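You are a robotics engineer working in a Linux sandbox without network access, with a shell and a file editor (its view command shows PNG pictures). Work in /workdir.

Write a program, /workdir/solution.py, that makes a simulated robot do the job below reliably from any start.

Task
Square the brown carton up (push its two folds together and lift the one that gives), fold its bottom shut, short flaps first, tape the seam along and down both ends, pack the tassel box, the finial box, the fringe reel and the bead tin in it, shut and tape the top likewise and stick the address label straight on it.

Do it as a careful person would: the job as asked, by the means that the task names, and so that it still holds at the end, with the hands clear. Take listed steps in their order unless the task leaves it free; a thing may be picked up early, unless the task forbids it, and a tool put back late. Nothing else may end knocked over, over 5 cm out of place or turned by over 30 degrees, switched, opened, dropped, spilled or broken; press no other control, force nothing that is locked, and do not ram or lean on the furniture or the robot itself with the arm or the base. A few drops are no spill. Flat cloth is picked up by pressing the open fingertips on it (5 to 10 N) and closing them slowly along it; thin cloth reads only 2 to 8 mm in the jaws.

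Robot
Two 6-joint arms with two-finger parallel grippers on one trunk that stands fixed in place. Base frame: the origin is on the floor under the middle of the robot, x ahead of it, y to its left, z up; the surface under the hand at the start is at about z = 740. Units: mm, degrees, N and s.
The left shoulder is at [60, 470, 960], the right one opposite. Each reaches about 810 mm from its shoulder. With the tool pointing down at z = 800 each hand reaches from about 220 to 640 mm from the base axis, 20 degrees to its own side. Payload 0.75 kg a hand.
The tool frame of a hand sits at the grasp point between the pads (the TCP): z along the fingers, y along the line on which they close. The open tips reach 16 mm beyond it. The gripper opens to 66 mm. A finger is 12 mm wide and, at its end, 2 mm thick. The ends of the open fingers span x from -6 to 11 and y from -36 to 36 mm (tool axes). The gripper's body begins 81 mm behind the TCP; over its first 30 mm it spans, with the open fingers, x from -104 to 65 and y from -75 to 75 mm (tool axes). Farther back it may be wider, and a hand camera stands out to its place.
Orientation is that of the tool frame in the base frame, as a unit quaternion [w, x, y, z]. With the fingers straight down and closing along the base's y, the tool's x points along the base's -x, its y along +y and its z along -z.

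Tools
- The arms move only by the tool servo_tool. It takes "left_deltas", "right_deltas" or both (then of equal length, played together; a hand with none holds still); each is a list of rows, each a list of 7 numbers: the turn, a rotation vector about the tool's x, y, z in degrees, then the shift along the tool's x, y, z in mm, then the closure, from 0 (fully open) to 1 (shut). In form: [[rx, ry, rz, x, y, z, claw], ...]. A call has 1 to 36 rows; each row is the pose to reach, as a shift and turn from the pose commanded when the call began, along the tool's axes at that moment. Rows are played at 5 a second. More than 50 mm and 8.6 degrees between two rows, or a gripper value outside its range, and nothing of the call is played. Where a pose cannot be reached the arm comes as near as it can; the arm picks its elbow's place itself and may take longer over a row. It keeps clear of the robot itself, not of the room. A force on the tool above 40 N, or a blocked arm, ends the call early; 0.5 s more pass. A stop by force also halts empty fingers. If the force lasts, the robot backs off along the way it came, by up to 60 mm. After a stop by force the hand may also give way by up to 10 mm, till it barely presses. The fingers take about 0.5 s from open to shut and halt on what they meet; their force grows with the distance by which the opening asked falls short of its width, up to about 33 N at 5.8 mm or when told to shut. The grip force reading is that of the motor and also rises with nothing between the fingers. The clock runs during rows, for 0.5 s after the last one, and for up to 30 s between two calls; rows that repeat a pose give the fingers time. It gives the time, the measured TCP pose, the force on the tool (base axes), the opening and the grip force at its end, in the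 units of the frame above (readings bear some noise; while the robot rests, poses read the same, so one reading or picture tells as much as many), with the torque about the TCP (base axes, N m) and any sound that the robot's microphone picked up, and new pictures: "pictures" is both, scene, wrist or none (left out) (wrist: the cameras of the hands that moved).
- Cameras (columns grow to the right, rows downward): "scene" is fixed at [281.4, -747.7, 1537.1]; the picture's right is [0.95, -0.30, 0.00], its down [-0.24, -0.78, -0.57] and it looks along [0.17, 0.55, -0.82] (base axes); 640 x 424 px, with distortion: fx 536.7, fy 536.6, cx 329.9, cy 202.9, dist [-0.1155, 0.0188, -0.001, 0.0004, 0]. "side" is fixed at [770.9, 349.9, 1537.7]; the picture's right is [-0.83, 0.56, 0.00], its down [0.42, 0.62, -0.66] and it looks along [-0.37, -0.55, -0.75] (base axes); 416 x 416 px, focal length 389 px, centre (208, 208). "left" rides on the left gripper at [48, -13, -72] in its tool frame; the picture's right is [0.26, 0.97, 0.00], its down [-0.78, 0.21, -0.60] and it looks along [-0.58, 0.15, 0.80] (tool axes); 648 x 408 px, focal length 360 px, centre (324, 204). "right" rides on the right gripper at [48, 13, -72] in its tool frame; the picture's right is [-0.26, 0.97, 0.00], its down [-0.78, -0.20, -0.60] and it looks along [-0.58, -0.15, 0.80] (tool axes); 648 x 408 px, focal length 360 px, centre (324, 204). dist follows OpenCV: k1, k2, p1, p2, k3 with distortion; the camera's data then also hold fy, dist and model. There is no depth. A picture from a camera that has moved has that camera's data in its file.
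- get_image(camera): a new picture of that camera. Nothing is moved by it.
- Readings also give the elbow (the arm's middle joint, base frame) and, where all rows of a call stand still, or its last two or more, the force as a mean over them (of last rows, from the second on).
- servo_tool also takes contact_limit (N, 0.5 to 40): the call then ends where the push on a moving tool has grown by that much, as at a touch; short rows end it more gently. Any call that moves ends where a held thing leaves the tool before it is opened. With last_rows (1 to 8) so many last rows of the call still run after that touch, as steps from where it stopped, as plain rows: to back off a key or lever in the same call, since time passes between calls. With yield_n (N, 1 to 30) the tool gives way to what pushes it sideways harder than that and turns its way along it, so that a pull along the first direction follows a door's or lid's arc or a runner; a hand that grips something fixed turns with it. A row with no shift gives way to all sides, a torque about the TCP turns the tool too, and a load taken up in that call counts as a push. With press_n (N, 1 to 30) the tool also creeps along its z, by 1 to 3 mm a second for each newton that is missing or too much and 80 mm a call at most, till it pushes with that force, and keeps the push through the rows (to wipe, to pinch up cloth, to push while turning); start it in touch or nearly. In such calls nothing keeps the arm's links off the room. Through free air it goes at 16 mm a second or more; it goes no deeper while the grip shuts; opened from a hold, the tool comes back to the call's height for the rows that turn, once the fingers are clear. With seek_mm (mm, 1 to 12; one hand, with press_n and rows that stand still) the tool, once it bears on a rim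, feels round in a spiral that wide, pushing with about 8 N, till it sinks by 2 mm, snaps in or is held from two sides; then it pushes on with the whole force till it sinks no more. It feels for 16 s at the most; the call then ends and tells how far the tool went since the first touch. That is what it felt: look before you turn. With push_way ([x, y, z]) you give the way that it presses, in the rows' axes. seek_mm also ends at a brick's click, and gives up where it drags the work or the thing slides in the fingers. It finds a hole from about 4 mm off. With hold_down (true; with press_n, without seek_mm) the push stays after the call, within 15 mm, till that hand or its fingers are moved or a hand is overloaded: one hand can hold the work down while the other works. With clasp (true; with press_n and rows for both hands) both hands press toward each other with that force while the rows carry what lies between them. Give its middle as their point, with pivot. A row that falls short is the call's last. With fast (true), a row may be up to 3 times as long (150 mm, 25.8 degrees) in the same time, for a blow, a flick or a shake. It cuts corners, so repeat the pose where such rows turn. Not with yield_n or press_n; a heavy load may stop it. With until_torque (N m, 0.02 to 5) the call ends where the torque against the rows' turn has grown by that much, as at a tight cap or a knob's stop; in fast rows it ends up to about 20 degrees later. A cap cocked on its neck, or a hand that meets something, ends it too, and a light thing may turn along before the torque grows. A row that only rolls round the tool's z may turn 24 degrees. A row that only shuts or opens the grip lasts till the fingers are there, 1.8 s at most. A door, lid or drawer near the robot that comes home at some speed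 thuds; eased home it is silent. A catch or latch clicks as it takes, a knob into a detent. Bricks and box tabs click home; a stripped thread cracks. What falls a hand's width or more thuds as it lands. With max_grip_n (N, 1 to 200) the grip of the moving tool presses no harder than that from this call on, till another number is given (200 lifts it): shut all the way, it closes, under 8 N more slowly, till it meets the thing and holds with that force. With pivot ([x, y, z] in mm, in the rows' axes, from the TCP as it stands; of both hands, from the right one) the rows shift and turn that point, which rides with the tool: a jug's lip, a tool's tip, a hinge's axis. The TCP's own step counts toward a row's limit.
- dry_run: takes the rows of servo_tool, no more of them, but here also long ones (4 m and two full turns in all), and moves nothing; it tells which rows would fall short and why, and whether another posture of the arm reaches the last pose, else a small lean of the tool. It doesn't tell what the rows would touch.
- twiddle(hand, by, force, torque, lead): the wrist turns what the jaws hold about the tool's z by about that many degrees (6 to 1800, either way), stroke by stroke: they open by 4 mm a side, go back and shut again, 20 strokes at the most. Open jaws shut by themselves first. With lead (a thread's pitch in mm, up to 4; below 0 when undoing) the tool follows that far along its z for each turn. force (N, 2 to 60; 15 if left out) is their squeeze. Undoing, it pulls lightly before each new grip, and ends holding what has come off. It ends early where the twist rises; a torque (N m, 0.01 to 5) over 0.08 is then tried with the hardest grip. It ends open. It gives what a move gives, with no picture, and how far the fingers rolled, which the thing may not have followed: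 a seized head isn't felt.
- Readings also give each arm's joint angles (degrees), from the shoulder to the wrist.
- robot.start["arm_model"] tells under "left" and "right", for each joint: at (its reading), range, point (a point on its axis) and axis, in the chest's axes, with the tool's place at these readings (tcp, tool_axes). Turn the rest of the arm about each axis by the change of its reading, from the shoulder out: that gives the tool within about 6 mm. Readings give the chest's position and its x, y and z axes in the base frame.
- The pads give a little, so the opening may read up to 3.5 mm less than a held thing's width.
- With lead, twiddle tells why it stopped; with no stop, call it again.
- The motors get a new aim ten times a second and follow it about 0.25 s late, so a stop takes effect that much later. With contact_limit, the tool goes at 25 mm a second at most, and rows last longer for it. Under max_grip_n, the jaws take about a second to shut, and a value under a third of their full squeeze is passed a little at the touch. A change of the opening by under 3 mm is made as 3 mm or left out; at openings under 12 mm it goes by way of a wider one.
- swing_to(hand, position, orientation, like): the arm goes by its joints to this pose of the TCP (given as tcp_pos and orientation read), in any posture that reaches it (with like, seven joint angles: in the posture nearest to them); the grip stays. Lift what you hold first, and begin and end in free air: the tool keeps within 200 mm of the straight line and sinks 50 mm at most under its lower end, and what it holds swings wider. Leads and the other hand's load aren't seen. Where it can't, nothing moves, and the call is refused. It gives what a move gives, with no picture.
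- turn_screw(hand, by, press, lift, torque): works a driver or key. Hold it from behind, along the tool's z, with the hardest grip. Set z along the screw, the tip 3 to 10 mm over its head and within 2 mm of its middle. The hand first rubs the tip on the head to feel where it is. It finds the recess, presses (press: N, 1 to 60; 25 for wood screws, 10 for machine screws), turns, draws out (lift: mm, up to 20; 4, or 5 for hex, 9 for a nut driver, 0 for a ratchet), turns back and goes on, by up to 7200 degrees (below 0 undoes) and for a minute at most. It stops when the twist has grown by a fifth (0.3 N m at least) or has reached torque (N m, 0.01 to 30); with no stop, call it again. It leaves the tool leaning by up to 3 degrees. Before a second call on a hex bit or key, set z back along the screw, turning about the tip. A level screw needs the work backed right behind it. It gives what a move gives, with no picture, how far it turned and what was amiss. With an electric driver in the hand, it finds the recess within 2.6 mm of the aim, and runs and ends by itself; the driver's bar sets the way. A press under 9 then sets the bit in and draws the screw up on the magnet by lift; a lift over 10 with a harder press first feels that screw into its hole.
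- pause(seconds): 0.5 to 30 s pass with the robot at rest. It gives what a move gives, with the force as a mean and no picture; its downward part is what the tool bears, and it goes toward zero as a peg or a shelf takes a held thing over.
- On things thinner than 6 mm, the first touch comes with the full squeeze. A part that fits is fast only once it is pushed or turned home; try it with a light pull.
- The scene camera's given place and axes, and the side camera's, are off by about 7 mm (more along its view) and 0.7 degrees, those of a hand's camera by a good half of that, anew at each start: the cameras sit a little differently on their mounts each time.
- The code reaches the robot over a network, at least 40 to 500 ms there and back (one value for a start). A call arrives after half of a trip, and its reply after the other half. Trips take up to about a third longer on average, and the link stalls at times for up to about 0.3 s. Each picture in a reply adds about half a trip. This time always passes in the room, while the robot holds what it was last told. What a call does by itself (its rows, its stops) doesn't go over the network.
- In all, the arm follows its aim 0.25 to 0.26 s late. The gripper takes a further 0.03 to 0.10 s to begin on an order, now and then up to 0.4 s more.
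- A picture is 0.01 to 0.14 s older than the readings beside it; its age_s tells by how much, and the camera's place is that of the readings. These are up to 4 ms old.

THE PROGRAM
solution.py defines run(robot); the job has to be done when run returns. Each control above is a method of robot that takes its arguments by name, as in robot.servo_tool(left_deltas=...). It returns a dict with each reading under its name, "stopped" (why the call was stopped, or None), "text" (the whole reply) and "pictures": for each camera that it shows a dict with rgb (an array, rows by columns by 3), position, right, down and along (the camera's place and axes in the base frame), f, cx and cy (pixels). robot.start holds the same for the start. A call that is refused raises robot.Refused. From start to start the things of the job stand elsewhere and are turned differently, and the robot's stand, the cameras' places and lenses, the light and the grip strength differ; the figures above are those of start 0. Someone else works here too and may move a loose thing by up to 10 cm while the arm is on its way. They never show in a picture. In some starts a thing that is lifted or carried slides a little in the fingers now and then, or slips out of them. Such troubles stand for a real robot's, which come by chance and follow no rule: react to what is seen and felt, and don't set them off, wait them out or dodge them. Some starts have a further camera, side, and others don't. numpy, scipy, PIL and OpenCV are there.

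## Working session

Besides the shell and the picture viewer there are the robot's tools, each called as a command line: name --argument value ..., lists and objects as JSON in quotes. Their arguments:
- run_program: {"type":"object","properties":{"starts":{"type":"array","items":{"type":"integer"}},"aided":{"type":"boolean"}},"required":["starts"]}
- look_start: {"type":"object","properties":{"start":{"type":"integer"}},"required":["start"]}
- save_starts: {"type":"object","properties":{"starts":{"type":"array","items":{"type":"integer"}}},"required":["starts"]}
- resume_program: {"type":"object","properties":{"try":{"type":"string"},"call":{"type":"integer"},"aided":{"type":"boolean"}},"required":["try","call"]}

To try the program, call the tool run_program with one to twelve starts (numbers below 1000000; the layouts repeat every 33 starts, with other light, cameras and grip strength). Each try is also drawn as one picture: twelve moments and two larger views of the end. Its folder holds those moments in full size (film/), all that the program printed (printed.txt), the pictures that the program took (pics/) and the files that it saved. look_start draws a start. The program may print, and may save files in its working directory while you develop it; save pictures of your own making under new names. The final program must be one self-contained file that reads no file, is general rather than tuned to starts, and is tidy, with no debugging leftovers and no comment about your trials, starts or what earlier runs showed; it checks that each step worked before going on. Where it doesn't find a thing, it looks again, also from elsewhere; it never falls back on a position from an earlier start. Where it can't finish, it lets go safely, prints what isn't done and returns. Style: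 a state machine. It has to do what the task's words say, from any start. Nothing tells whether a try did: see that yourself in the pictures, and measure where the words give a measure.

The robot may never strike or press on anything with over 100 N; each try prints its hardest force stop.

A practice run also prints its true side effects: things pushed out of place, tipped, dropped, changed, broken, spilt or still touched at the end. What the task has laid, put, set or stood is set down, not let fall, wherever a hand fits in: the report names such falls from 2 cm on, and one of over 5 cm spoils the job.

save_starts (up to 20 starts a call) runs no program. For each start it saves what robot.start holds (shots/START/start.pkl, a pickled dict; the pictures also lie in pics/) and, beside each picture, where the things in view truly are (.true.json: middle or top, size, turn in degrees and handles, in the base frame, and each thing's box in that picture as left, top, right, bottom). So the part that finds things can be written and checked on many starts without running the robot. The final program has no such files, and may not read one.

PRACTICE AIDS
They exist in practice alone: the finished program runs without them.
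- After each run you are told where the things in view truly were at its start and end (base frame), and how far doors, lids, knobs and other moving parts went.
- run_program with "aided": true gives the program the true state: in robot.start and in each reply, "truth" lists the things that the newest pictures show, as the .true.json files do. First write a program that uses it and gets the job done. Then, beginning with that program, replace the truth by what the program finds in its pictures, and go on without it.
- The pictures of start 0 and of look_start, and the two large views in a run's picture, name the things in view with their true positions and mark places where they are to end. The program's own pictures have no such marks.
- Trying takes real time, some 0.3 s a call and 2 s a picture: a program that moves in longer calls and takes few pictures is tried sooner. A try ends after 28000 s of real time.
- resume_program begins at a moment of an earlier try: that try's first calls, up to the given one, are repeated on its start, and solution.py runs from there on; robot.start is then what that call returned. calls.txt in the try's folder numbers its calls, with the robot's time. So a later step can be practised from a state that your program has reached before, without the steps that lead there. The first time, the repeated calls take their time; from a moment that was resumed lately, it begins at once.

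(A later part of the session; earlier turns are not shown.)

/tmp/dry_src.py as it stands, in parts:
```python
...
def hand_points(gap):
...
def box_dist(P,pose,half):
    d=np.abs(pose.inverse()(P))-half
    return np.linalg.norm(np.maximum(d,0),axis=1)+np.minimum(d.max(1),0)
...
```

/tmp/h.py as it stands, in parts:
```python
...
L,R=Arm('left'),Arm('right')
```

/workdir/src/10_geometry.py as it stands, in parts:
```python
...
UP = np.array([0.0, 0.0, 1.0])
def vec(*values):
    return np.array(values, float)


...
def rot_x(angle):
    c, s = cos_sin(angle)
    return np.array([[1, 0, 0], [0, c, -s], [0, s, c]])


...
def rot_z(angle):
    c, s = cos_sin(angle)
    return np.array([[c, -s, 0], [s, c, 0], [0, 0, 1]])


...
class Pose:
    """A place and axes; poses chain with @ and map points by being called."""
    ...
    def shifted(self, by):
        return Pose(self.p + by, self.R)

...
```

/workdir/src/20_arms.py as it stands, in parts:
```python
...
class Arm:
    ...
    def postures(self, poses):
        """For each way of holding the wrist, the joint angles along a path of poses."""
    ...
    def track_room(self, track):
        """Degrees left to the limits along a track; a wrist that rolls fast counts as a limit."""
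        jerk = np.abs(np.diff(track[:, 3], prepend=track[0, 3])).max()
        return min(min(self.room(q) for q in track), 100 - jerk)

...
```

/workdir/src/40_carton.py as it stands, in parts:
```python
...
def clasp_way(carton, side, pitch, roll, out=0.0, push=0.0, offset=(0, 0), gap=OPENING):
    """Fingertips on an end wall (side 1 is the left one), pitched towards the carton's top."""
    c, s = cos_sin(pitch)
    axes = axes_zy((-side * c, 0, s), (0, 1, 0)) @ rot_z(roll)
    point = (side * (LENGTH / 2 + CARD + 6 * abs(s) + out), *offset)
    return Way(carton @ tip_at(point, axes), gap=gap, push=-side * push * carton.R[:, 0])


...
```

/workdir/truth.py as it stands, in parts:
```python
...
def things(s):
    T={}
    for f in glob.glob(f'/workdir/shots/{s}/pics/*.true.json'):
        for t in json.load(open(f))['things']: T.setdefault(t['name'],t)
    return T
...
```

```bash
cd /workdir; cat /tmp/a.py /tmp/h.py; cat dry.py; cat dev/col.py; cat dev/e3.py; cat dev/e1.py dev/e2.py; cat sh.sh
```

```text
exec(open('/tmp/h.py').read())
import itertools
O={'table':(Pose((500,0,640)),vec(2000,2000,100)),'platform':(Pose((0,0,783)),vec(215,700,50))}
HP=np.vstack([v for k,v in hand_points(66).items() if k not in('tip',)])
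def path(C,az,azm,d,side,p0,pm,p1):
    out=[]
    for a in np.linspace(0,180,19):
        z=np.interp(a,(0,25,120,165,180),(876,930,930,860,793))
        K=Pose((*C,z),rot_z(np.interp(a,(0,60,120,180),(az,azm,azm,az)))@rot_x(180+d*a))
        pitch=np.interp(a,(0,90,180),(p0,pm,-p1))
        out.append((K,clasp_way(K,side,pitch,0).pose))
    return out
for C in ((404,-118),):
  for az,azm in ((131,131),(131,110),(120,120),(120,100)):
    for d in (1,-1):
      for arm,side in ((L,1),(R,-1)):
        best=[]
        for p0,pm,p1 in itertools.product((15,25,35,45),(-30,-15,0,15,30),(22,32)):
            P=path(C,az,azm,d,side,p0,pm,p1)
            flip=rot_z(180) if P[-1][1].R[2,0]>0 else np.eye(3)
            poses=[Pose(p.p,p.R@flip) for K,p in P]
            t=max(arm.postures(poses),key=arm.track_room); room=arm.track_room(t)
            if room<0: best.append((room-100,p0,pm,p1)); continue
            cl=min(box_dist(p(HP),*o).min() for p in poses for o in O.values())
            cc=min(box_dist(p(HP[HP[:,2]<-30]),K,vec(124,89,136)).min() for (K,_),p in zip(P,poses))
            j5=np.abs(t[:,4]).min(); jerk=np.abs(np.diff(t[:,3])).max()
            best.append((round(min(room,cl,cc,j5)),p0,pm,p1,'room',round(room),'clear',round(cl),round(cc),'j5',round(j5),round(jerk),t[0].round(),t[-1].round()))
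        print(az,azm,d,arm.name,*max(best,key=lambda b:b[0]))
import glob
src=''.join(open(f).read()+'\n' for f in sorted(glob.glob('/workdir/src/[1-8]*.py'))+['/workdir/dev/dev.py','/workdir/dev/col.py','/workdir/dev/g.py'])
exec(compile(src,'/tmp/h_src.py','exec'))
L,R=Arm('left'),Arm('right')
# dry.py files... : runs the experiment offline with the clearance model
import sys,glob,os
src=''.join(open(f).read()+'\n' for f in sorted(glob.glob('/workdir/src/[1-8]*.py'))+['/workdir/dev/dev.py','/workdir/dev/col.py']+[a for a in sys.argv[1:] if a.endswith('.py')])
open('/tmp/dry_src.py','w').write(src); exec(compile(src,'/tmp/dry_src.py','exec'))
_init=Dev.__init__
def init(s,*a,**k):
    global D
    _init(s,*a,**k); offline(s); D=s
Dev.__init__=init
try: run(FakeLink())
except Trouble as e: print('TROUBLE',e)
idx=[int(a) for a in sys.argv[1:] if not a.endswith('.py')]
if idx: draw([D.frames[i] for i in idx])
# ---------------------------------------------------------------- offline clearance model
def _box(lo,hi,step=10):
    ax=[np.linspace(a,b,max(2,int(np.ceil((b-a)/step))+1)) for a,b in zip(lo,hi)]
    g=np.stack(np.meshgrid(*ax,indexing='ij'),-1); m=np.zeros(g.shape[:3],bool); m[[0,-1]]=1; m[:,[0,-1]]=1; m[:,:,[0,-1]]=1
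    return g[m]
_BODY={'rail':_box((-22,-75,-111),(22,75,-81)),'d405':_box((-104,-24,-135),(-25,24,-81)),'cam':_box((22,-35,-105),(65,35,-62)),'motor':_box((-25,-30,-200),(30,30,-111))}
def hand_points(gap):
    P=dict(_BODY); f=[]
    for z in np.linspace(16,-81,14):
        t=(16-z)/97
        for s in (1,-1):
            for x in np.linspace(-6-14*t,6+14*t,3):
                for y in (gap/2,gap/2+2+20*t): f.append((x,s*y,z))
    f=np.array(f); P['tip']=f[f[:,2]>10]; P['finger']=f[f[:,2]<=10]
    return P
def arm_points(arm,q):
    ax,pts,tool=arm.chain(q+arm.errors[:6]); out=[]
    for a,b in ((pts[1],pts[2]),(pts[2],pts[3])):
        d=unit(b-a); R=axes_zy(d,ax[1])
        for t in np.linspace(0,1,16):
            for an in range(0,360,45): out.append(a+t*(b-a)+30*R@heading(an)+arm.errors[6:9])
    return np.array(out)
def carton_plates(K,theta=90,fl=None):
    "K: origin walls' centre, ex->left wall, ey->back, ez->top; fl: flap angles inward"
    fl=fl or {}; c,s=cos_sin(theta); w=vec(-c,s,0)*173.5; e=vec(243.5,0,0); out={}
    for n,mid,along,L in (('f',-w/2,vec(1,0,0),240),('r',-e/2,-unit(w),170),('b',w/2,vec(-1,0,0),240),('l',e/2,unit(w),170)):
        inn=np.cross(UP,along); R=np.column_stack([along,inn,UP])
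        out[n+'w']=(K@Pose(mid,R),vec(L/2,1.75,50.5))
        for t,sg in (('t',1),('b',-1)):
            a=fl.get(n+t,0); Rf=R@rot_x(-sg*a)
            out[n+t]=(K@Pose(mid+sg*(51 if L>200 else 47)*UP+sg*42.5*Rf[:,2],Rf),vec(L/2-3,1.75,42.5))
    return out
def box_dist(P,pose,half):
    d=np.abs(pose.inverse()(P))-half
    return np.linalg.norm(np.maximum(d,0),axis=1)+np.minimum(d.max(1),0)
class FakeLink:
    class Refused(Exception): pass
    start={}
    def __getattr__(s,k): return lambda **kw:{'stopped':None,'text':'','pictures':{kw.get('camera'):{'rgb':np.zeros((4,4,3),np.uint8)}}}
def offline(d,limit=12):
    "turns a Dev into a dry one; d.obst() gives {name:(pose,half)}"
    r=d.r; d.dry=True; d.frames=[]; d.extra={}
    def obst():
        o={'table':(Pose((500,0,640)),vec(2000,2000,100)),'platform':(Pose((0,0,783)),vec(215,700,50))}; o.update(d.extra)
        if d.mem.get('K') is not None and not d.mem.get('held'): o.update(carton_plates(d.mem['K'],d.mem.get('th',90),d.mem.get('fl')))
        return o
    def move(*legs,speed=200.,spin=37.,may_stop=False,**kw):
        arms,rows=r.plan(legs,speed,spin); worst={}; O=obst(); room={}; assert spin<=39 and speed<=220
        for i,row in enumerate(rows):
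            for a in arms: a.goal,a.gap_goal,a.push=row[a.name]; a.read=a.goal; a.gap=a.gap_goal; room[a.name[0]]=min(room.get(a.name[0],99),round(a.room(a.goal))); room[a.name[0]+'5']=min(room.get(a.name[0]+'5',99),round(abs(a.goal[4])))
            cl={}
            for a in r.arms.values():
                T=a.aimed; cl[a.name]={k:T(v) for k,v in hand_points(a.gap_goal).items()}; cl[a.name]['arm']=arm_points(a,a.goal)
                for k,v in getattr(a,'carry',{}).items(): cl[a.name][k]=T(v)
                for k,P in cl[a.name].items():
                    for n,(p,h) in O.items():
                        if a in arms:
                            x=box_dist(P,p,h).min(); key=f'{a.name[0]}.{k}/{n}'
                            if x<(limit if k not in('tip','finger') else 2) and x<worst.get(key,(99,))[0]: worst[key]=(round(x),i)
            from scipy.spatial import cKDTree
            for k,P in cl['left'].items():
                tr=cKDTree(P)
                for k2,Q in cl['right'].items():
                    x=tr.query(Q,distance_upper_bound=30)[0].min()
                    if x<worst.get(f'l.{k}/r.{k2}',(20,))[0]: worst[f'l.{k}/r.{k2}']=(round(x),i)
        d.spy.n+=(len(rows)+35)//36
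        print(f'~{d.spy.n} rows {len(rows)} room {room}',' '.join(f'{k}:{v[0]}@{v[1]}' for k,v in sorted(worst.items(),key=lambda kv:kv[1])[:9]))
        d.frames.append(({a.name:(a,a.goal,a.gap_goal) for a in r.arms.values()},O))
        return {'stopped':None}
    def swing(a,q): move({a.name:Way(q)})
    r.move=move; r.swing=swing
    d.pic=lambda *a,**k:None; d.save=lambda *a,**k:None; d.show=lambda hs=HANDS,tag='':print('   j',*[r.arms[h].goal.round().astype(int) for h in hs])
def draw(frames,out='/workdir/v/a.png',centre=(400,-50,900),scale=0.62):
    views=[np.array([[0,-1,0],[-1,0,0.]]),np.array([[0,-1,0],[0,0,-1.]]),np.array([[1,0,0],[0,0,-1.]])]; cols=[]
    for arms,O in frames:
        col=[]
        for V in views:
            im=np.full((330,400,3),255,np.uint8); pr=lambda P:((np.asarray(P)-centre)@V.T*scale+(200,165)).round().astype(int)
            for n,(p,h) in O.items():
                C=pr(p(np.array([[i,j,k] for i in(-1,1) for j in(-1,1) for k in(-1,1)])*h))
                for i in range(8):
                    for b in(1,2,4):
                        if not i&b: cv2.line(im,tuple(map(int,C[i])),tuple(map(int,C[i|b])),(30,110,170) if len(n)==2 else (150,150,150),1)
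            for h,(a,q,gap) in arms.items():
                T=a.true_pose(q); c=(200,0,0) if h=='left' else (0,0,200)
                for P in [T(v) for v in [*hand_points(gap).values(),*getattr(a,'carry',{}).values()]]+[arm_points(a,q)]:
                    for u,v in pr(P):
                        if 0<=u<400 and 0<=v<330: im[v,u]=c
            cv2.rectangle(im,(0,0),(399,329),(0,0,0)); col.append(im)
        cols.append(np.hstack(col))
    cv2.imwrite(out,np.vstack(cols))
def gun_points():
    a=np.radians(np.arange(0,360,15)); ring=lambda x,y,r,zs:np.array([(x+r*np.cos(t),y+r*np.sin(t),z) for t in a for z in zs])
    return {'roll':ring(32,7.5,55,(-29,0,25)),'roller':ring(141.5,-50.5,12,(-25,0,25)),'handle':_box((-153,-30,-15),(-30,-4,15)),'plate':_box((0,-55,-29),(135,-22,-26))}
def run(robot):
    d=Dev(robot,state=(40,185)); r=d.r; L,R=r.left,r.right; S=d.mem['S']=Pose((401,-114,927),rot_z(131)); grip=d.mem['grip']
    if hasattr(d,'dry'): R.carry={k:grip.inverse()(v) for k,v in gun_points().items()}
    print(tape_seam(r,S,grip,lambda t:gun_report(d,t)))
    gun_report(d,'away',('side',))
    return_gun(r,d.mem['q']); R.carry={}
    p=look_at(R,S((-124,0,-30)),131-45,55,300); r.travel(right=[p]); d.pic('right'); d.save()
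def run(robot):
    d=Dev(robot,state=(7,16)); r=d.r; L,R=r.left,r.right
    X=435; yl=5; yh=-235
    R0=aim(90,10)
    r.go(R,Way(R.joints_for(tip_at((X,yh-185,860),R0))),tip_at((X,yh-185,760),R0)); r.go(R,tip_at((X,yh-185,745),R0),speed=40); d.show(['right'])
    r.go(R,tip_at((X,yh-130,745),R0),speed=60); d.pic('side',tag='pushed')
    c=vec(*d.T['brown carton']['centre']); X=c[0]; yl=c[1]+120; yh=c[1]-120
    RL=aim(-90,25); RR=aim(90,35)
    def both(l,rr,**k): r.move({'left':Way(tip_at(l,RL),**k),'right':Way(tip_at(rr,RR))},speed=60)
    r.move({'left':Way(L.joints_for(tip_at((X-15,yl+15,860),RL)))})
    for z in (770,750,747,744):
        both((X-15,yl+15,z),(X,yh-185,z)); d.show(tag=str(z))
    both((X-15,yl+15,747),(X,yh-185,747)); d.save()
    both((X-15,yl+1,747),(X,yh-163,747)); d.show(); d.pic('right','side',tag='push')
    for th0,th1 in ((2,12),(12,30),(30,60),(60,90),(90,110)):
        r.go(R,*[tip_at((X,yh-160*np.cos(np.radians(t))+3,743+160*np.sin(np.radians(t))),RR) for t in np.linspace(th0,th1,8)[1:]]); d.show(['right']); d.pic('side',tag=str(th1)); d.save()
    r.go(R,R.aimed.shifted(vec(0,-200,30)),speed=75); d.pic('scene','side',tag='off')
    d.spy.pause(seconds=10); d.pic('side',tag='later')
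def run(robot):
    d=Dev(robot,state=(32,176)); r=d.r; L,R=r.left,r.right; S=d.mem['S']; grip=d.mem['grip']
    def w(x,z,phi,n=0,f=0,t=0):
        c,s=cos_sin(n); return Way(gun_at(S((x,3,z+4)),93,phi)@grip,push=S.R@(f*vec(c,0,-s)+t*vec(s,0,c)))
    def say(tag): print(f'[{d.spy.n}]',tag,S.inverse()((R.pose@grip.inverse())(ROLLER)))
    r.go(R,w(-134,-25,95,0,3,1),w(-134,-5,95,0,3,1),w(-128,6,95,35,3,1),speed=30); say('notch')
    r.go(R,w(-124,15,95,0,2,0),w(-116,13,95,90,3,1),speed=20); say('down')
    for x in (-110,-103,-96,-88,-80):
        r.go(R,w(x,12,95,90,3,1),speed=30); say(f'x{x}')
    r.go(R,w(-80,22,95),w(-40,22,95),speed=30); say('hop')
    r.go(R,w(-40,12,95,90,3,0),speed=30); say('land')
    r.go(R,w(-20,12,95,90,3,1),speed=30); gun_report(d,'on')
    r.go(L,Way(L.aimed.shifted(30*UP)),Way(L.aimed.shifted(vec(-20,230,130))),speed=150)
    r.go(R,w(30,12,110,90,3,1),w(70,22,120),speed=40); say('120')
    for phi in (130,138):
        r.go(R,w(70+phi-120,22,phi),speed=40); say(f'{phi}')
    for x in (110,130,150):
        r.go(R,w(x,22,138),speed=40); say(f'{x}')
    r.go(R,w(150,70,130),speed=60); say('up')
    r.go(R,w(150,130,120),speed=60); gun_report(d,'up',('side','scene'))
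#!/bin/bash
# sh.sh run cols scale regex [a,b]: montage of a run's dev pictures (d*.jpg) -> v/a.png
cd /workdir; R=$(ls -d runs/$1* | tail -1); python3 mont.py v/a.png $2 $3 $(ls $R/d*.jpg | grep -E "$4" | sed -n "${5:-1,100}p")
```

```bash
cd /workdir; cat > /tmp/a.py <<'E'
exec(open('/tmp/h.py').read())
import itertools
O={'table':(Pose((500,0,640)),vec(2000,2000,100)),'platform':(Pose((0,0,783)),vec(215,700,50))}
HP=np.vstack([v for k,v in hand_points(66).items() if k not in('tip',)])[::3]
def path(C,az0,az1,M,azm,d,side,ps):
    out=[]
    A=np.r_[-30,-15,np.linspace(0,180,13),195,210]
    for a in A:
        z=np.interp(a,(-30,-15,15,120,180,210),(876,900,M[2],M[2],850,793))
        w=np.interp(a,(-30,30,150,195),(0,1,1,0)); az=(az0 if a<90 else az1)*(1-w)+w*azm
        K=Pose((*(vec(*C)*(1-w)+w*vec(*M[:2])),z),rot_z(az)@rot_x(180+d*np.clip(a,0,180)))
        pitch=np.interp(a,(0,60,120,180),ps)
        out.append((K,clasp_way(K,side,pitch,0).pose))
    return out
def score(arm,side,*args):
    P=path(*args[:-1],side,args[-1])
    flip=rot_z(180) if P[-1][1].R[2,0]>0 else np.eye(3)
    poses=[Pose(p.p,p.R@flip) for K,p in P]
    t=max(arm.postures(poses),key=arm.track_room); room=arm.track_room(t)
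    if room<0: return (room-100,)
    cls=[min(box_dist(p(HP),*o).min() for o in O.values()) for p in poses]; cl=min(cls)
    cc=min(box_dist(p(HP[HP[:,2]<-30]),K,vec(124,89,136)).min() for (K,_),p in zip(P,poses))
    j5=np.abs(t[:,4]).min(); jerk=np.abs(np.diff(t[:,3])).max()
    return (round(min(room,cl,cc*2,j5-5)),args[-1],'room',round(room),'clear',round(cl),'@',np.argmin(cls),round(cc),'j5',round(j5),round(jerk),t[0].round(),t[-1].round())
if __name__=='__main__':
  for C in ((404,-118),):
    for azm,M in ((131,(420,-118,935)),(115,(400,-118,935)),(100,(400,-118,935))):
      for d in (1,-1):
        for arm,side in ((L,1),(R,-1)):
          best=[score(arm,side,C,131,131,M,azm,d,(p0,pa,pb,-p1)) for p0,pa,pb,p1 in itertools.product((15,25,38),(-25,0,25),(-25,0,25),(25,35,45))]
          print(azm,d,arm.name,*max(best,key=lambda b:b[0]),flush=True)
E
time python3 /tmp/a.py
```

```text
131 1 left 0 (38, 0, -25, -45) room 0 clear 0 @ 16 6 j5 13 82 [  68.   23.  110. -102.   15.  -66.] [  67.   34.  106. -106.   13.  119.]
131 1 right -115.0967175548517
131 -1 left 0 (38, -25, -25, -45) room 27 clear 0 @ 16 6 j5 5 68 [ 68.  23. 110.  78. -15. 114.] [  67.   34.  106. -106.   13.  119.]
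131 -1 right -104.04526653007437
115 1 left -1 (38, -25, -25, -45) room 25 clear 0 @ 16 6 j5 4 47 [  68.   23.  110. -102.   15.  -66.] [ 67.  34. 106.  74. -13. -61.]
115 1 right 0 (38, -25, -25, -25) room 0 clear 34 @ 16 30 j5 79 13 [  13.   50.   58. -135.  -99. -122.] [  11.   67.   51. -127. -102.   52.]
115 -1 left -1 (38, -25, -25, -45) room 8 clear 0 @ 16 6 j5 4 92 [ 68.  23. 110.  78. -15. 114.] [  67.   34.  106. -106.   13.  119.]
115 -1 right 12 (25, 0, 0, -45) room 13 clear 53 @ 16 6 j5 86 10 [ 11.  57.  53.  55. 106.  58.] [  15.   55.   63.   39.   87. -127.]
100 1 left -3 (38, -25, -25, -45) room 25 clear 0 @ 16 6 j5 2 75 [  68.   23.  110. -102.   15.  -66.] [  67.   34.  106. -106.   13.  119.]
100 1 right 6 (38, -25, -25, -35) room 6 clear 51 @ 16 23 j5 63 18 [  13.   50.   58. -135.  -99. -122.] [  13.   61.   57. -134.  -95.   52.]
100 -1 left -3 (38, -25, -25, -45) room 9 clear 0 @ 16 6 j5 2 80 [ 68.  23. 110.  78. -15. 114.] [ 67.  34. 106.  74. -13. -61.]
100 -1 right 12 (25, 0, -25, -45) room 13 clear 53 @ 16 6 j5 80 11 [ 11.  57.  53.  55. 106.  58.] [  15.   55.   63.   39.   87. -127.]
real	0m6.230s
user	0m5.982s
sys	0m0.115s
```

```bash
cd /workdir; cat truth.py; python3 - <<'E'
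from truth import things
import numpy as np
for s in range(23):
    T=things(s)
    f=lambda n:(lambda t:'(%4d,%4d)%4d'%(*(t.get('centre') or t.get('top'))[:2],t.get('yaw',0)) if t else '      -        ')(next((t for k,t in T.items() if n in k),None))
    print('%2d'%s,'cart',f('brown carton'),'feed',f('feeder'),'lab',f('address'),'tas',f('tassel'),'fin',f('finial'),'reel',f('reel'),'tin',f('bead'))
print(things(18).keys())
E
```

```text
import json,glob,pickle,sys
def things(s):
    T={}
    for f in glob.glob(f'/workdir/shots/{s}/pics/*.true.json'):
        for t in json.load(open(f))['things']: T.setdefault(t['name'],t)
    return T
if __name__=='__main__':
    for s in range(33):
        T=things(s)
        if not T: continue
        st=pickle.load(open(f'shots/{s}/start.pkl','rb'))
        print(s,list(st['pictures']),st['chest position'],st['chest axes'][0],st['left_tcp_pos'],st['right_tcp_pos'])
        for n,t in T.items():
            if 'flap' in n or 'wall' in n: continue
            print('   ',n,t.get('centre',t.get('top')),t.get('size'),t.get('yaw'),t.get('tilt'),t.get('foot_top_z'),t.get('handles',''))
 0 cart ( 435,-215) -90 feed ( 566,  30) -90 lab ( 540,  30) -90 tas ( 320, -10)  -2 fin ( 403,  46)  93 reel ( 416, -36)  -8 tin ( 416, 168) 120
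 1 cart ( 485,-115) -90 feed       -         lab ( 531, 193) -78 tas ( 329,  63) 105 fin ( 423, 146)-171 reel ( 537,  74) 151 tin ( 382, 258)-120
 2 cart ( 460,-179)-100 feed ( 534,  74)-111 lab ( 510,  83)-111 tas ( 284,   7)  96 fin ( 383,  15)-130 reel ( 376, 284)-137 tin ( 343, 122) 140
 3 cart ( 386,-198) -74 feed ( 550, 103) -82 lab ( 524, 100) -82 tas ( 387, 140)  95 fin ( 305,   8)-101 reel ( 281, 139)  21 tin ( 426,  30) 106
 4 cart ( 484,-269) -79 feed       -         lab ( 515,  11) -87 tas ( 321,-124)  -1 fin ( 307,  62)  97 reel ( 505, 170)  -1 tin ( 411,  60)  74
 5 cart ( 485,-165) -90 feed       -         lab ( 590,  80) -90 tas ( 337,   8)  41 fin ( 376, 153)-154 reel ( 458,  59)  89 tin ( 528, 212)  35
 6 cart ( 409,-126) -73 feed       -         lab ( 617, 153) -56 tas ( 350,  70)-109 fin ( 370, 190)-118 reel ( 504,  56)  79 tin ( 479, 147) 157
 7 cart ( 461,-154) -98 feed       -         lab ( 546, 135) -65 tas ( 345,  42) 170 fin ( 318, 248)  74 reel ( 439,  51) 179 tin ( 434, 249) -46
 8 cart ( 448,-154)-101 feed ( 616,  80) -90 lab ( 590,  80) -90 tas ( 447, 123) -85 fin ( 339, 137) 140 reel ( 474,  19) -69 tin ( 457, 229)  92
 9 cart ( 554,-282) -81 feed       -         lab ( 629, -56) -92 tas ( 414, -39) 142 fin ( 413, 156)-126 reel ( 323, 133)-106 tin ( 548,  14)  92
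10 cart ( 485,-165) -90 feed ( 616,  80) -90 lab ( 590,  80) -90 tas ( 346,   2)-172 fin ( 375, 125)   3 reel ( 489,  -3)  93 tin ( 409, 202) -25
11 cart ( 362,-247) -94 feed       -         lab ( 574,  25) -71 tas ( 318,  35) -85 fin ( 367, 208) 102 reel ( 466, -31) -88 tin ( 419, 108) 124
12 cart ( 435,-215) -90 feed       -         lab ( 540,  30) -90 tas ( 320, -10)  -2 fin ( 325,  75)   3 reel ( 303, 159) -68 tin ( 405, 177) 175
13 cart ( 443,-169) -89 feed       -         lab ( 576,  50) -71 tas ( 393, 243) -72 fin ( 361,  32) -76 reel ( 445,   4)-127 tin ( 447, 101) -93
14 cart ( 402,-228) -81 feed       -         lab ( 541,  40)-122 tas ( 303, -23) -83 fin ( 299,  90)-127 reel ( 419, -32)  16 tin ( 392, 109) -77
15 cart ( 472,-206) -85 feed ( 599,  35) -83 lab ( 573,  32) -83 tas ( 286,  13)  88 fin ( 379,  65)  19 reel ( 445, -21)  -8 tin ( 445, 197) -27
16 cart ( 361,-197) -76 feed       -         lab ( 559,  98) -79 tas ( 317,   7)  57 fin ( 318, 140) -17 reel ( 426,  39)-143 tin ( 419, 237) -19
17 cart ( 425,-108) -88 feed       -         lab ( 579, 127) -79 tas ( 306,  80) -57 fin ( 469, 182) -80 reel ( 482,  82) 108 tin ( 311, 283) -62
18 cart ( 435,-115) -90 feed ( 566, 130) -90 lab ( 540, 130) -90 tas ( 305, 103) 164 fin ( 437, 223)-154 reel ( 431,  52)  13 tin ( 343, 252)-142
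19 cart ( 414,-144) -70 feed ( 593, 124)-107 lab ( 568, 132)-107 tas ( 308, 151)  73 fin ( 297, 273)  95 reel ( 405, 111)  97 tin ( 456, 207)-106
20 cart ( 394,-109) -94 feed       -         lab ( 522, 163) -76 tas ( 310, 131)  99 fin ( 355, 305)  37 reel ( 401, 105)-123 tin ( 222, 140) 107
21 cart ( 438, -93) -85 feed ( 624, 225) -76 lab ( 598, 219) -76 tas ( 400, 104) -61 fin ( 382, 303) -83 reel ( 528, 102)-174 tin ( 487, 220) 124
22 cart ( 488,-203) -90 feed       -         lab ( 552,  68) -64 tas ( 344, 185) -87 fin ( 306, -26)-134 reel ( 427, 154) 146 tin ( 440, -11) -25
dict_keys(['brown carton', 'tassel box', 'brown carton inside', 'finial box', 'fringe reel', 'bead tin', 'address label', 'brown carton front bottom flap', 'brown carton left wall', 'brown carton left bottom flap', 'brown carton back wall', 'brown carton back bottom flap', 'brown carton left top flap', 'brown carton front top flap', 'brown carton back top flap', 'label feeder'])
```

```bash
cd /workdir; cat > /tmp/b.py <<'E'
__name__='x'
exec(open('/tmp/a.py').read())
for C in ((405,-145),):
    for az1,azm,M in ((112,112,(405,-130,935)),(100,100,(405,-130,935)),(100,100,(430,-100,935)),(90,90,(405,-110,935)),(100,100,(380,-130,935)),(100,100,(405,-130,1000))):
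      for d in (1,-1):
        for arm,side in ((L,1),(R,-1)):
          best=[score(arm,side,C,131,az1,M,azm,d,(p0,pa,pb,-p1)) for p0,pa,pb,p1 in itertools.product((15,25,38),(-35,-18,0,18,35),(-35,-18,0,18,35),(20,35))]
          print(azm,M,d,arm.name,*max(best,key=lambda b:b[0]),flush=True)
E
time python3 /tmp/b.py
```

```text
112 (405, -130, 935) 1 left -1 (38, -35, -35, -20) room 21 clear -1 @ 6 23 j5 4 40 [ 69.  27. 103. -90.  16. -77.] [ 54.  44. 110. -18. -45.   8.]
112 (405, -130, 935) 1 right 1 (38, -35, -35, -20) room 1 clear 24 @ 16 23 j5 70 17 [  11.   49.   60. -136. -100. -125.] [   3.   52.   87. -117.  -87.   38.]
112 (405, -130, 935) -1 left -1 (38, 18, -35, -20) room 19 clear 21 @ 0 23 j5 4 81 [ 69.  27. 103.  90. -16. 103.] [ 54.  44. 110. -18. -45.   8.]
112 (405, -130, 935) -1 right 21 (38, 0, 0, -35) room 21 clear 51 @ 16 23 j5 75 13 [ 11.  49.  60.  44. 100.  55.] [   5.   44.   92.   54.   75. -137.]
100 (405, -130, 935) 1 left 0 (38, -35, -35, -20) room 23 clear 18 @ 6 23 j5 5 64 [ 69.  27. 103. -90.  16. -77.] [ 45.  46. 103. -47. -47.  23.]
100 (405, -130, 935) 1 right 5 (38, -18, -35, -20) room 5 clear 24 @ 16 23 j5 62 14 [  11.   49.   60. -136. -100. -125.] [   0.   45.  105. -108.  -77.   30.]
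100 (405, -130, 935) -1 left 0 (38, 0, -35, -20) room 18 clear 21 @ 0 23 j5 5 82 [ 69.  27. 103.  90. -16. 103.] [  45.   46.  103.  133.   47. -157.]
100 (405, -130, 935) -1 right 21 (38, 0, -18, -20) room 21 clear 24 @ 16 30 j5 77 15 [ 11.  49.  60.  44. 100.  55.] [   0.   45.  105.   72.   77. -150.]
100 (430, -100, 935) 1 left -1 (38, -35, -35, -20) room 21 clear 21 @ 0 23 j5 4 50 [ 69.  27. 103. -90.  16. -77.] [ 45.  46. 103. -47. -47.  23.]
100 (430, -100, 935) 1 right 5 (38, -35, -35, -20) room 5 clear 24 @ 16 23 j5 58 22 [  11.   49.   60. -136. -100. -125.] [   0.   45.  105. -108.  -77.   30.]
100 (430, -100, 935) -1 left -1 (38, -35, -35, -20) room 15 clear 21 @ 0 23 j5 4 74 [ 69.  27. 103.  90. -16. 103.] [  45.   46.  103.  133.   47. -157.]
100 (430, -100, 935) -1 right 21 (38, 0, -18, -20) room 21 clear 24 @ 16 30 j5 75 17 [ 11.  49.  60.  44. 100.  55.] [   0.   45.  105.   72.   77. -150.]
90 (405, -110, 935) 1 left -3 (38, -35, -35, -20) room 20 clear 21 @ 0 23 j5 2 34 [ 69.  27. 103. -90.  16. -77.] [ 40.  50.  93. -69. -51.  37.]
90 (405, -110, 935) 1 right 5 (38, -18, -35, -20) room 5 clear 24 @ 16 23 j5 53 19 [  11.   49.   60. -136. -100. -125.] [ -1.  41. 119. -98. -71.  21.]
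90 (405, -110, 935) -1 left -3 (38, -35, -35, -20) room 9 clear 21 @ 0 23 j5 2 53 [ 69.  27. 103.  90. -16. 103.] [  40.   50.   93.  111.   51. -143.]
90 (405, -110, 935) -1 right 21 (38, -18, -35, -35) room 21 clear 51 @ 16 23 j5 58 22 [ 11.  49.  60.  44. 100.  55.] [   4.   32.  121.   75.   58. -147.]
100 (380, -130, 935) 1 left 0 (38, -35, -35, -20) room 21 clear 3 @ 6 23 j5 5 68 [ 69.  27. 103. -90.  16. -77.] [ 45.  46. 103. -47. -47.  23.]
100 (380, -130, 935) 1 right 5 (38, -18, -35, -20) room 5 clear 24 @ 16 23 j5 62 14 [  11.   49.   60. -136. -100. -125.] [   0.   45.  105. -108.  -77.   30.]
100 (380, -130, 935) -1 left 0 (38, 18, -35, -20) room 9 clear 21 @ 0 23 j5 5 81 [ 69.  27. 103.  90. -16. 103.] [  45.   46.  103.  133.   47. -157.]
100 (380, -130, 935) -1 right 21 (38, 0, -18, -20) room 21 clear 24 @ 16 30 j5 77 16 [ 11.  49.  60.  44. 100.  55.] [   0.   45.  105.   72.   77. -150.]
100 (405, -130, 1000) 1 left 0 (38, -35, -35, -20) room 23 clear 21 @ 0 23 j5 5 77 [ 69.  27. 103. -90.  16. -77.] [ 45.  46. 103. -47. -47.  23.]
100 (405, -130, 1000) 1 right 5 (38, -35, -35, -20) room 5 clear 24 @ 16 23 j5 60 21 [  11.   49.   60. -136. -100. -125.] [   0.   45.  105. -108.  -77.   30.]
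100 (405, -130, 1000) -1 left 0 (38, 0, -35, -20) room 18 clear 21 @ 0 23 j5 5 64 [ 69.  27. 103.  90. -16. 103.] [  45.   46.  103.  133.   47. -157.]
100 (405, -130, 1000) -1 right 21 (38, 0, -18, -20) room 21 clear 24 @ 16 30 j5 77 15 [ 11.  49.  60.  44. 100.  55.] [   0.   45.  105.   72.   77. -150.]
real	0m20.214s
user	0m20.156s
sys	0m0.061s
```

```bash
cd /workdir; cat > /tmp/b.py <<'E'
__name__='x'
exec(open('/tmp/a.py').read())
def path(keys,side):
    keys=np.array(keys,float); out=[]
    for a,b in zip(keys,keys[1:]):
        n=int(max(abs(b[4]-a[4])/15,4))
        for t in np.linspace(0,1,n,endpoint=False): out.append(a+t*(b-a))
    out.append(keys[-1]); res=[]
    for x,y,z,az,roll,p in out:
        K=Pose((x,y,z),rot_z(az)@rot_x(roll)); res.append((K,clasp_way(K,side,p,0).pose))
    return res
for C in ((405,-145),(390,-120),(420,-165)):
  for azm in (110,100,92):
    for p0 in (25,32):
      keys=[(*C,876,131,180,p0),(*C,960,131,180,0),(405,-120,960,azm,180,0),(405,-120,960,azm,0,0),(405,-120,793,azm,0,-25)]
      print(C,azm,p0,*[score(arm,side,keys,None)[:11] if 0 else '' for arm,side in ()],end='')
      for arm,side in ((L,1),(R,-1)):
        _p=path; path=lambda k,s,_:_p(k,s)
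        print(arm.name,*score(arm,side,keys,None),end=' | '); path=_p
      print()
E
time python3 /tmp/b.py
```

```text
(405, -145) 110 25left -118.6131806803412 | right 4 None room 4 clear 34 @ 24 44 j5 79 6 [  8.  56.  55.  53. 107.  55.] [   6.   49.   91.   63.   79. -141.] | 
(405, -145) 110 32left -118.6131806803412 | right 4 None room 4 clear 34 @ 24 39 j5 79 8 [  9.  53.  58.  48. 103.  55.] [   6.   49.   91.   63.   79. -141.] | 
(405, -145) 100 25left -131.28302825051026 | right 4 None room 4 clear 34 @ 24 44 j5 71 6 [  8.  56.  55.  53. 107.  55.] [   5.   42.  106.   72.   71. -147.] | 
(405, -145) 100 32left -131.28302825051026 | right 4 None room 4 clear 34 @ 24 39 j5 71 8 [  9.  53.  58.  48. 103.  55.] [   5.   42.  106.   72.   71. -147.] | 
(405, -145) 92 25left -140.84661120318242 | right 4 None room 4 clear 34 @ 24 44 j5 66 7 [  8.  56.  55.  53. 107.  55.] [   5.   38.  117.   81.   66. -153.] | 
(405, -145) 92 32left -140.84661120318242 | right 4 None room 4 clear 34 @ 24 39 j5 66 8 [  9.  53.  58.  48. 103.  55.] [   5.   38.  117.   81.   66. -153.] | 
(390, -120) 110 25left -118.6131806803412 | right 7 None room 7 clear 34 @ 24 44 j5 79 6 [ 11.  54.  60.  54. 104.  55.] [   6.   49.   91.   63.   79. -141.] | 
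(390, -120) 110 32left -118.6131806803412 | right 7 None room 7 clear 34 @ 24 39 j5 79 8 [ 12.  50.  62.  49. 100.  55.] [   6.   49.   91.   63.   79. -141.] | 
(390, -120) 100 25left -131.28302825051026 | right 7 None room 7 clear 34 @ 24 44 j5 71 6 [ 11.  54.  60.  54. 104.  55.] [   5.   42.  106.   72.   71. -147.] | 
(390, -120) 100 32left -131.28302825051026 | right 7 None room 7 clear 34 @ 24 39 j5 71 8 [ 12.  50.  62.  49. 100.  55.] [   5.   42.  106.   72.   71. -147.] | 
(390, -120) 92 25left -140.84661120318242 | right 7 None room 7 clear 34 @ 24 44 j5 66 7 [ 11.  54.  60.  54. 104.  55.] [   5.   38.  117.   81.   66. -153.] | 
(390, -120) 92 32left -140.84661120318242 | right 7 None room 7 clear 34 @ 24 39 j5 66 8 [ 12.  50.  62.  49. 100.  55.] [   5.   38.  117.   81.   66. -153.] | 
(420, -165) 110 25left -118.6131806803412 | right 1 None room 1 clear 34 @ 24 44 j5 79 7 [  6.  60.  48.  53. 111.  57.] [   6.   49.   91.   63.   79. -141.] | 
(420, -165) 110 32left -118.6131806803412 | right 1 None room 1 clear 34 @ 24 39 j5 79 8 [  7.  56.  52.  47. 107.  56.] [   6.   49.   91.   63.   79. -141.] | 
(420, -165) 100 25left -131.28302825051026 | right 1 None room 1 clear 34 @ 24 44 j5 71 7 [  6.  60.  48.  53. 111.  57.] [   5.   42.  106.   72.   71. -147.] | 
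(420, -165) 100 32left -131.28302825051026 | right 1 None room 1 clear 34 @ 24 39 j5 71 8 [  7.  56.  52.  47. 107.  56.] [   5.   42.  106.   72.   71. -147.] | 
(420, -165) 92 25left -140.84661120318242 | right 1 None room 1 clear 34 @ 24 44 j5 66 8 [  6.  60.  48.  53. 111.  57.] [   5.   38.  117.   81.   66. -153.] | 
(420, -165) 92 32left -140.84661120318242 | right 1 None room 1 clear 34 @ 24 39 j5 66 8 [  7.  56.  52.  47. 107.  56.] [   5.   38.  117.   81.   66. -153.] | 
real	0m0.707s
user	0m0.818s
sys	0m0.064s
```

```bash
cd /workdir; cat > /tmp/b.py <<'E'
exec(open('/tmp/h.py').read())
import itertools
O={'table':(Pose((500,0,640)),vec(2000,2000,100)),'platform':(Pose((0,0,783)),vec(215,700,50))}
HP=np.vstack([v for k,v in hand_points(66).items() if k not in('tip',)])[::3]
def path(keys,side,hr,off):
    keys=np.array(keys,float); out=[]
    for a,b in zip(keys,keys[1:]):
        n=int(max(abs(b[4]-a[4])/10,4))
        for t in np.linspace(0,1,n,endpoint=False): out.append(a+t*(b-a))
    out.append(keys[-1]); res=[]
    for x,y,z,az,roll,p in out:
        K=Pose((x,y,z),rot_z(az)@rot_x(roll)); res.append((K,clasp_way(K,side,p,hr,offset=(0,off)).pose))
    return res
def score(arm,keys,hr,off):
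    P=path(keys,-arm.side,hr,off); poses=[p for K,p in P]
    poses=[poses[0].shifted(h*UP) for h in (170,80)]+poses+[poses[-1].shifted(h*UP) for h in (80,170)]
    t=max(arm.postures(poses),key=arm.track_room); room=arm.track_room(t)
    if room<0: return (round(room-100),)
    cls=[min(box_dist(p(HP),*o).min() for o in O.values()) for p in poses]; cl=min(cls)
    cc=min(box_dist(p(HP[HP[:,2]<-30]),K,vec(124,89,136)).min() for (K,p) in P)
    j5=np.abs(t[:,4]).min(); jerk=np.abs(np.diff(t[:,3])).max()
    return (round(min(room,cl*1.5,cc*2,j5-3)),hr,[k[5] for k in keys],'room',round(room),'clear',round(cl),'@',np.argmin(cls),round(cc),'j5',round(j5),round(jerk),t[2].round(),t[-3].round())
if __name__=='__main__':
 C=(405,-145)
 for az,M in ((100,(405,-120)),(110,(405,-130))):
  for mid in (90,270):
    end=0 if mid==90 else 360
    for arm in (L,R):
        print('Q1',az,mid,arm.name,*max((score(arm,[(*C,876,131,180,p0),(*C,920,131,180,pa),(*M,920,az,mid,p1),(*M,829,az,mid,p1)],hr,0) for hr in (0,180) for p0,pa,p1 in itertools.product((5,15,25,35,45),(0,15,35),(-30,-15,15,30))),key=lambda b:b[0]))
    for arm in (L,R):
        print('Q2',az,mid,arm.name,*max((score(arm,[(*M,829,az,mid,p0),(*M,920,az,mid,p0),(*M,920,azb,end,pa),(*C,850,131,end,p1),(*C,793,131,end,p1)],hr,30) for hr in (0,180) for azb in (az,) for p0,pa,p1 in itertools.product((-30,-15,15,30),(-60,-40,-15,0),(-25,-40,-55,-65))),key=lambda b:b[0]))
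E
time python3 /tmp/b.py
```

```text
Q1 100 90 left 16 0 [15, 0, -15, -15] room 16 clear 11 @ 2 48 j5 24 22 [ 71.  33. 112.  31. -44. -18.] [ 36.  54.  97. -62. -75. -64.]
Q1 100 90 right 8 0 [45, 15, -15, -15] room 8 clear 14 @ 19 19 j5 95 6 [12. 46. 63. 38. 95. 56.] [  4.  57.  87.  73. 102. -56.]
Q2 100 90 left 16 180 [15, 15, -60, -55, -55] room 16 clear 14 @ 2 8 j5 23 19 [ 45.  49. 110. 159.  70. -83.] [ 67.  34.  92. -27.  23.  40.]
Q2 100 90 right 20 0 [15, 15, -40, -55, -55] room 20 clear 14 @ 2 13 j5 73 6 [  3.  50. 109.  97.  87. -69.] [  15.   46.   70.   31.   83. -125.]
Q1 100 270 left 17 0 [15, 0, -15, -15] room 22 clear 11 @ 2 48 j5 24 22 [ 71.  33. 112.  31. -44. -18.] [ 49.  48. 114. -16. -73.  95.]
Q1 100 270 right 8 0 [45, 15, -30, -30] room 8 clear 14 @ 19 19 j5 76 9 [12. 46. 63. 38. 95. 56.] [  4.  46. 127. 114.  87.  97.]
Q2 100 270 left 7 180 [15, 15, 0, -40, -40] room 18 clear 5 @ 23 31 j5 15 81 [ 39.  52. 102. -58. -76. -68.] [ 69.  33. 103.  74. -16. -61.]
Q2 100 270 right 15 180 [-30, -30, -40, -40, -40] room 15 clear 14 @ 2 27 j5 57 10 [  4.  45. 133. 114.  89. -88.] [11. 53. 62. 42. 94. 52.]
Q1 110 90 left 17 0 [15, 0, -15, -15] room 19 clear 11 @ 2 48 j5 24 22 [ 71.  33. 112.  31. -44. -18.] [ 43.  51. 106. -44. -73. -74.]
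Q1 110 90 right 8 0 [45, 15, 15, 15] room 8 clear 14 @ 19 19 j5 92 6 [12. 46. 63. 38. 95. 56.] [  1.  52. 102.  86.  92. -64.]
Q2 110 90 left 16 180 [-15, -15, -60, -55, -55] room 18 clear 14 @ 2 8 j5 23 18 [ 40.  52. 102. 132.  72. -71.] [ 67.  34.  92. -27.  23.  40.]
Q2 110 90 right 20 0 [30, 30, -40, -55, -55] room 20 clear 14 @ 2 13 j5 81 7 [  3.  50. 108. 102.  85. -69.] [  15.   46.   70.   31.   83. -125.]
Q1 110 270 left 17 0 [15, 0, 15, 15] room 19 clear 11 @ 2 48 j5 24 22 [ 71.  33. 112.  31. -44. -18.] [ 43.  51. 106. -44. -73. 106.]
Q1 110 270 right 8 0 [45, 15, -30, -30] room 8 clear 14 @ 19 19 j5 83 6 [12. 46. 63. 38. 95. 56.] [  1.  48. 115. 101.  87. 107.]
Q2 110 270 left 7 180 [30, 30, -15, -40, -40] room 17 clear 5 @ 23 31 j5 11 50 [ 42.  53.  99. -61. -75. -65.] [ 69.  33. 103.  74. -16. -61.]
Q2 110 270 right 15 180 [-30, -30, -40, -40, -40] room 15 clear 14 @ 2 27 j5 67 8 [ -0.  47. 121. 100.  88. -78.] [11. 53. 62. 42. 94. 52.]
real	0m13.292s
user	0m13.432s
sys	0m0.048s
```

```bash
cd /workdir; ls runs/038_start18 | head -30; for r in 024 038; do ls runs/${r}_start18/*.py 2>/dev/null; done; grep -n "def run" -A32 runs/024_start18/solution.py | head -50;  grep -n "def run" -A32 runs/038_start18/solution.py | head -50; grep -n "def run" -A32 runs/037_start18/solution.py | head -5
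```

```text
calls.txt
d0164_side_moved.jpg
d0172_side_held.jpg
film
film.png
pics
printed.txt
solution.py
st164.pkl
st172.pkl
runs/024_start18/solution.py
runs/038_start18/solution.py
426:def run(robot):
427-    d=Dev(robot,state=(23,113)); r=d.r; L,R=r.left,r.right
428-    K=lying(Pose((361,-154,0),rot_z(-1)),74); d.mem.update(K=K,th=74)
429-    o=dict(dy=12,beta=15,flip=1)
430-    r.move(both(K.shifted(vec(0,0,30)),20,20,out=35),two(K,out=30,**o)); d.pic('side',tag='ready'); d.save()
431-    r.move(two(K,**o),two(K,push=14,**o),speed=40); d.show(); d.pic('side',tag='clasp'); d.mem['held']=1
432-    K1=K.shifted(vec(20,70,95))
433-    r.move(two(K1,push=14,**o),speed=80); d.show(); d.pic('side',tag='lift'); d.save()
434-    def Kt(t): return Pose(K1.p+t*vec(15,0,0),rot_y(90*t)@K.R)
435-    r.move(*[two(Kt(t),push=14,**o) for t in np.linspace(0,1,7)[1:]],spin=30); d.show(); d.pic('side','scene',tag='turned'); d.save()
436-    K2=Pose((*Kt(1).p[:2],TABLE+136),Kt(1).R)
437-    r.move(two(K2,push=14,**o),speed=40); d.show(); d.pic('side',tag='down'); d.mem.update(K=K2,held=0,th=90)
438-    r.move(two(K2,out=30,**o),speed=40); d.pic('side','scene',tag='off'); d.save()
439-
440-
601:def run(robot):
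602-    d=Dev(robot,state=(29,155)); r=d.r; L,R=r.left,r.right; L.point=vec(0,0,TIP); R.point=vec(0,0,TIP)
603-    up_=lambda C,az,z=876: Pose((*C,z),rot_z(az)@rot_x(180))
604-    K=up_((400,-96),94); setK(d,K,lb=88,rb=88); K2=up_((390,-118),126)
605-    def tw(K,**k): return {'left':clasp_way(K,1,25,0,**k),'right':clasp_way(K,-1,25,0,**k)}
606-    r.move({h:Way(r.arms[h].aimed.shifted(vec(0,-60*r.arms[h].side,80))) for h in HANDS})
607-    lift=40*UP
608-    r.travel(**{h:[tw(K.shifted(170*UP),out=70)[h],tw(K)[h],tw(K.blend(K2,.5))[h],tw(K2)[h]] for h in HANDS})
609-    r.move(tw(K,out=25)); d.mem['held']=1
610-    r.move(tw(K),tw(K,push=14),speed=40)
611-    r.move(*[tw(K.blend(K2,t).shifted(lift),push=14) for t in (0,.33,.66,1)],speed=80,spin=25)
612-    r.move(tw(K2,push=14),tw(K2,out=25),speed=40); setK(d,K2,lb=88,rb=88)
613-    r.move(tw(K2.shifted(200*UP),out=50)); d.pic('side',tag='moved'); d.save()
614-    if not hasattr(d,'dry'):
615-        i=d.T['brown carton inside']; K2=up_(i['top'][:2],i['yaw']+180)
616-    S=d.mem['S']=seam_of(K2); setK(d,K2,lb=88,rb=88); d.mem['held']=1
617-    fold_long_flaps(r,S); d.pic('side',tag='held'); d.save(); setK(d,K2,lb=90,rb=90,fb=90,bb=90)
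618-    take_gun(r,Pose((459,-533,769),rot_z(5))); d.mem['grip']=GUN_GRIP; d.show(['right'])
619-    if hasattr(d,'dry'): R.carry={k:GUN_GRIP.inverse()(v) for k,v in gun_points().items()}
620-    w=lambda *a:roller_way(S,*a)
621-    path=[w(-175,60,95),w(-160,-55,95),w(-136,0,95),w(0,12,70),w(110,12,45),w(136,-70,38)]
622-    r.travel(right=path); r.go(R,path[1]); gun_report(d,'ready',('side','right')); d.save()
623-
624-
448:def run(robot):
449-    d=Dev(robot,state=(32,176)); r=d.r; L,R=r.left,r.right; S=d.mem['S']; grip=d.mem['grip']
450-    def w(x,z,phi,n=0,f=0,t=0):
451-        c,s=cos_sin(n); return Way(gun_at(S((x,3,z+4)),93,phi)@grip,push=S.R@(f*vec(c,0,-s)+t*vec(s,0,c)))
452-    def say(tag): print(f'[{d.spy.n}]',tag,S.inverse()((R.pose@grip.inverse())(ROLLER)))
```

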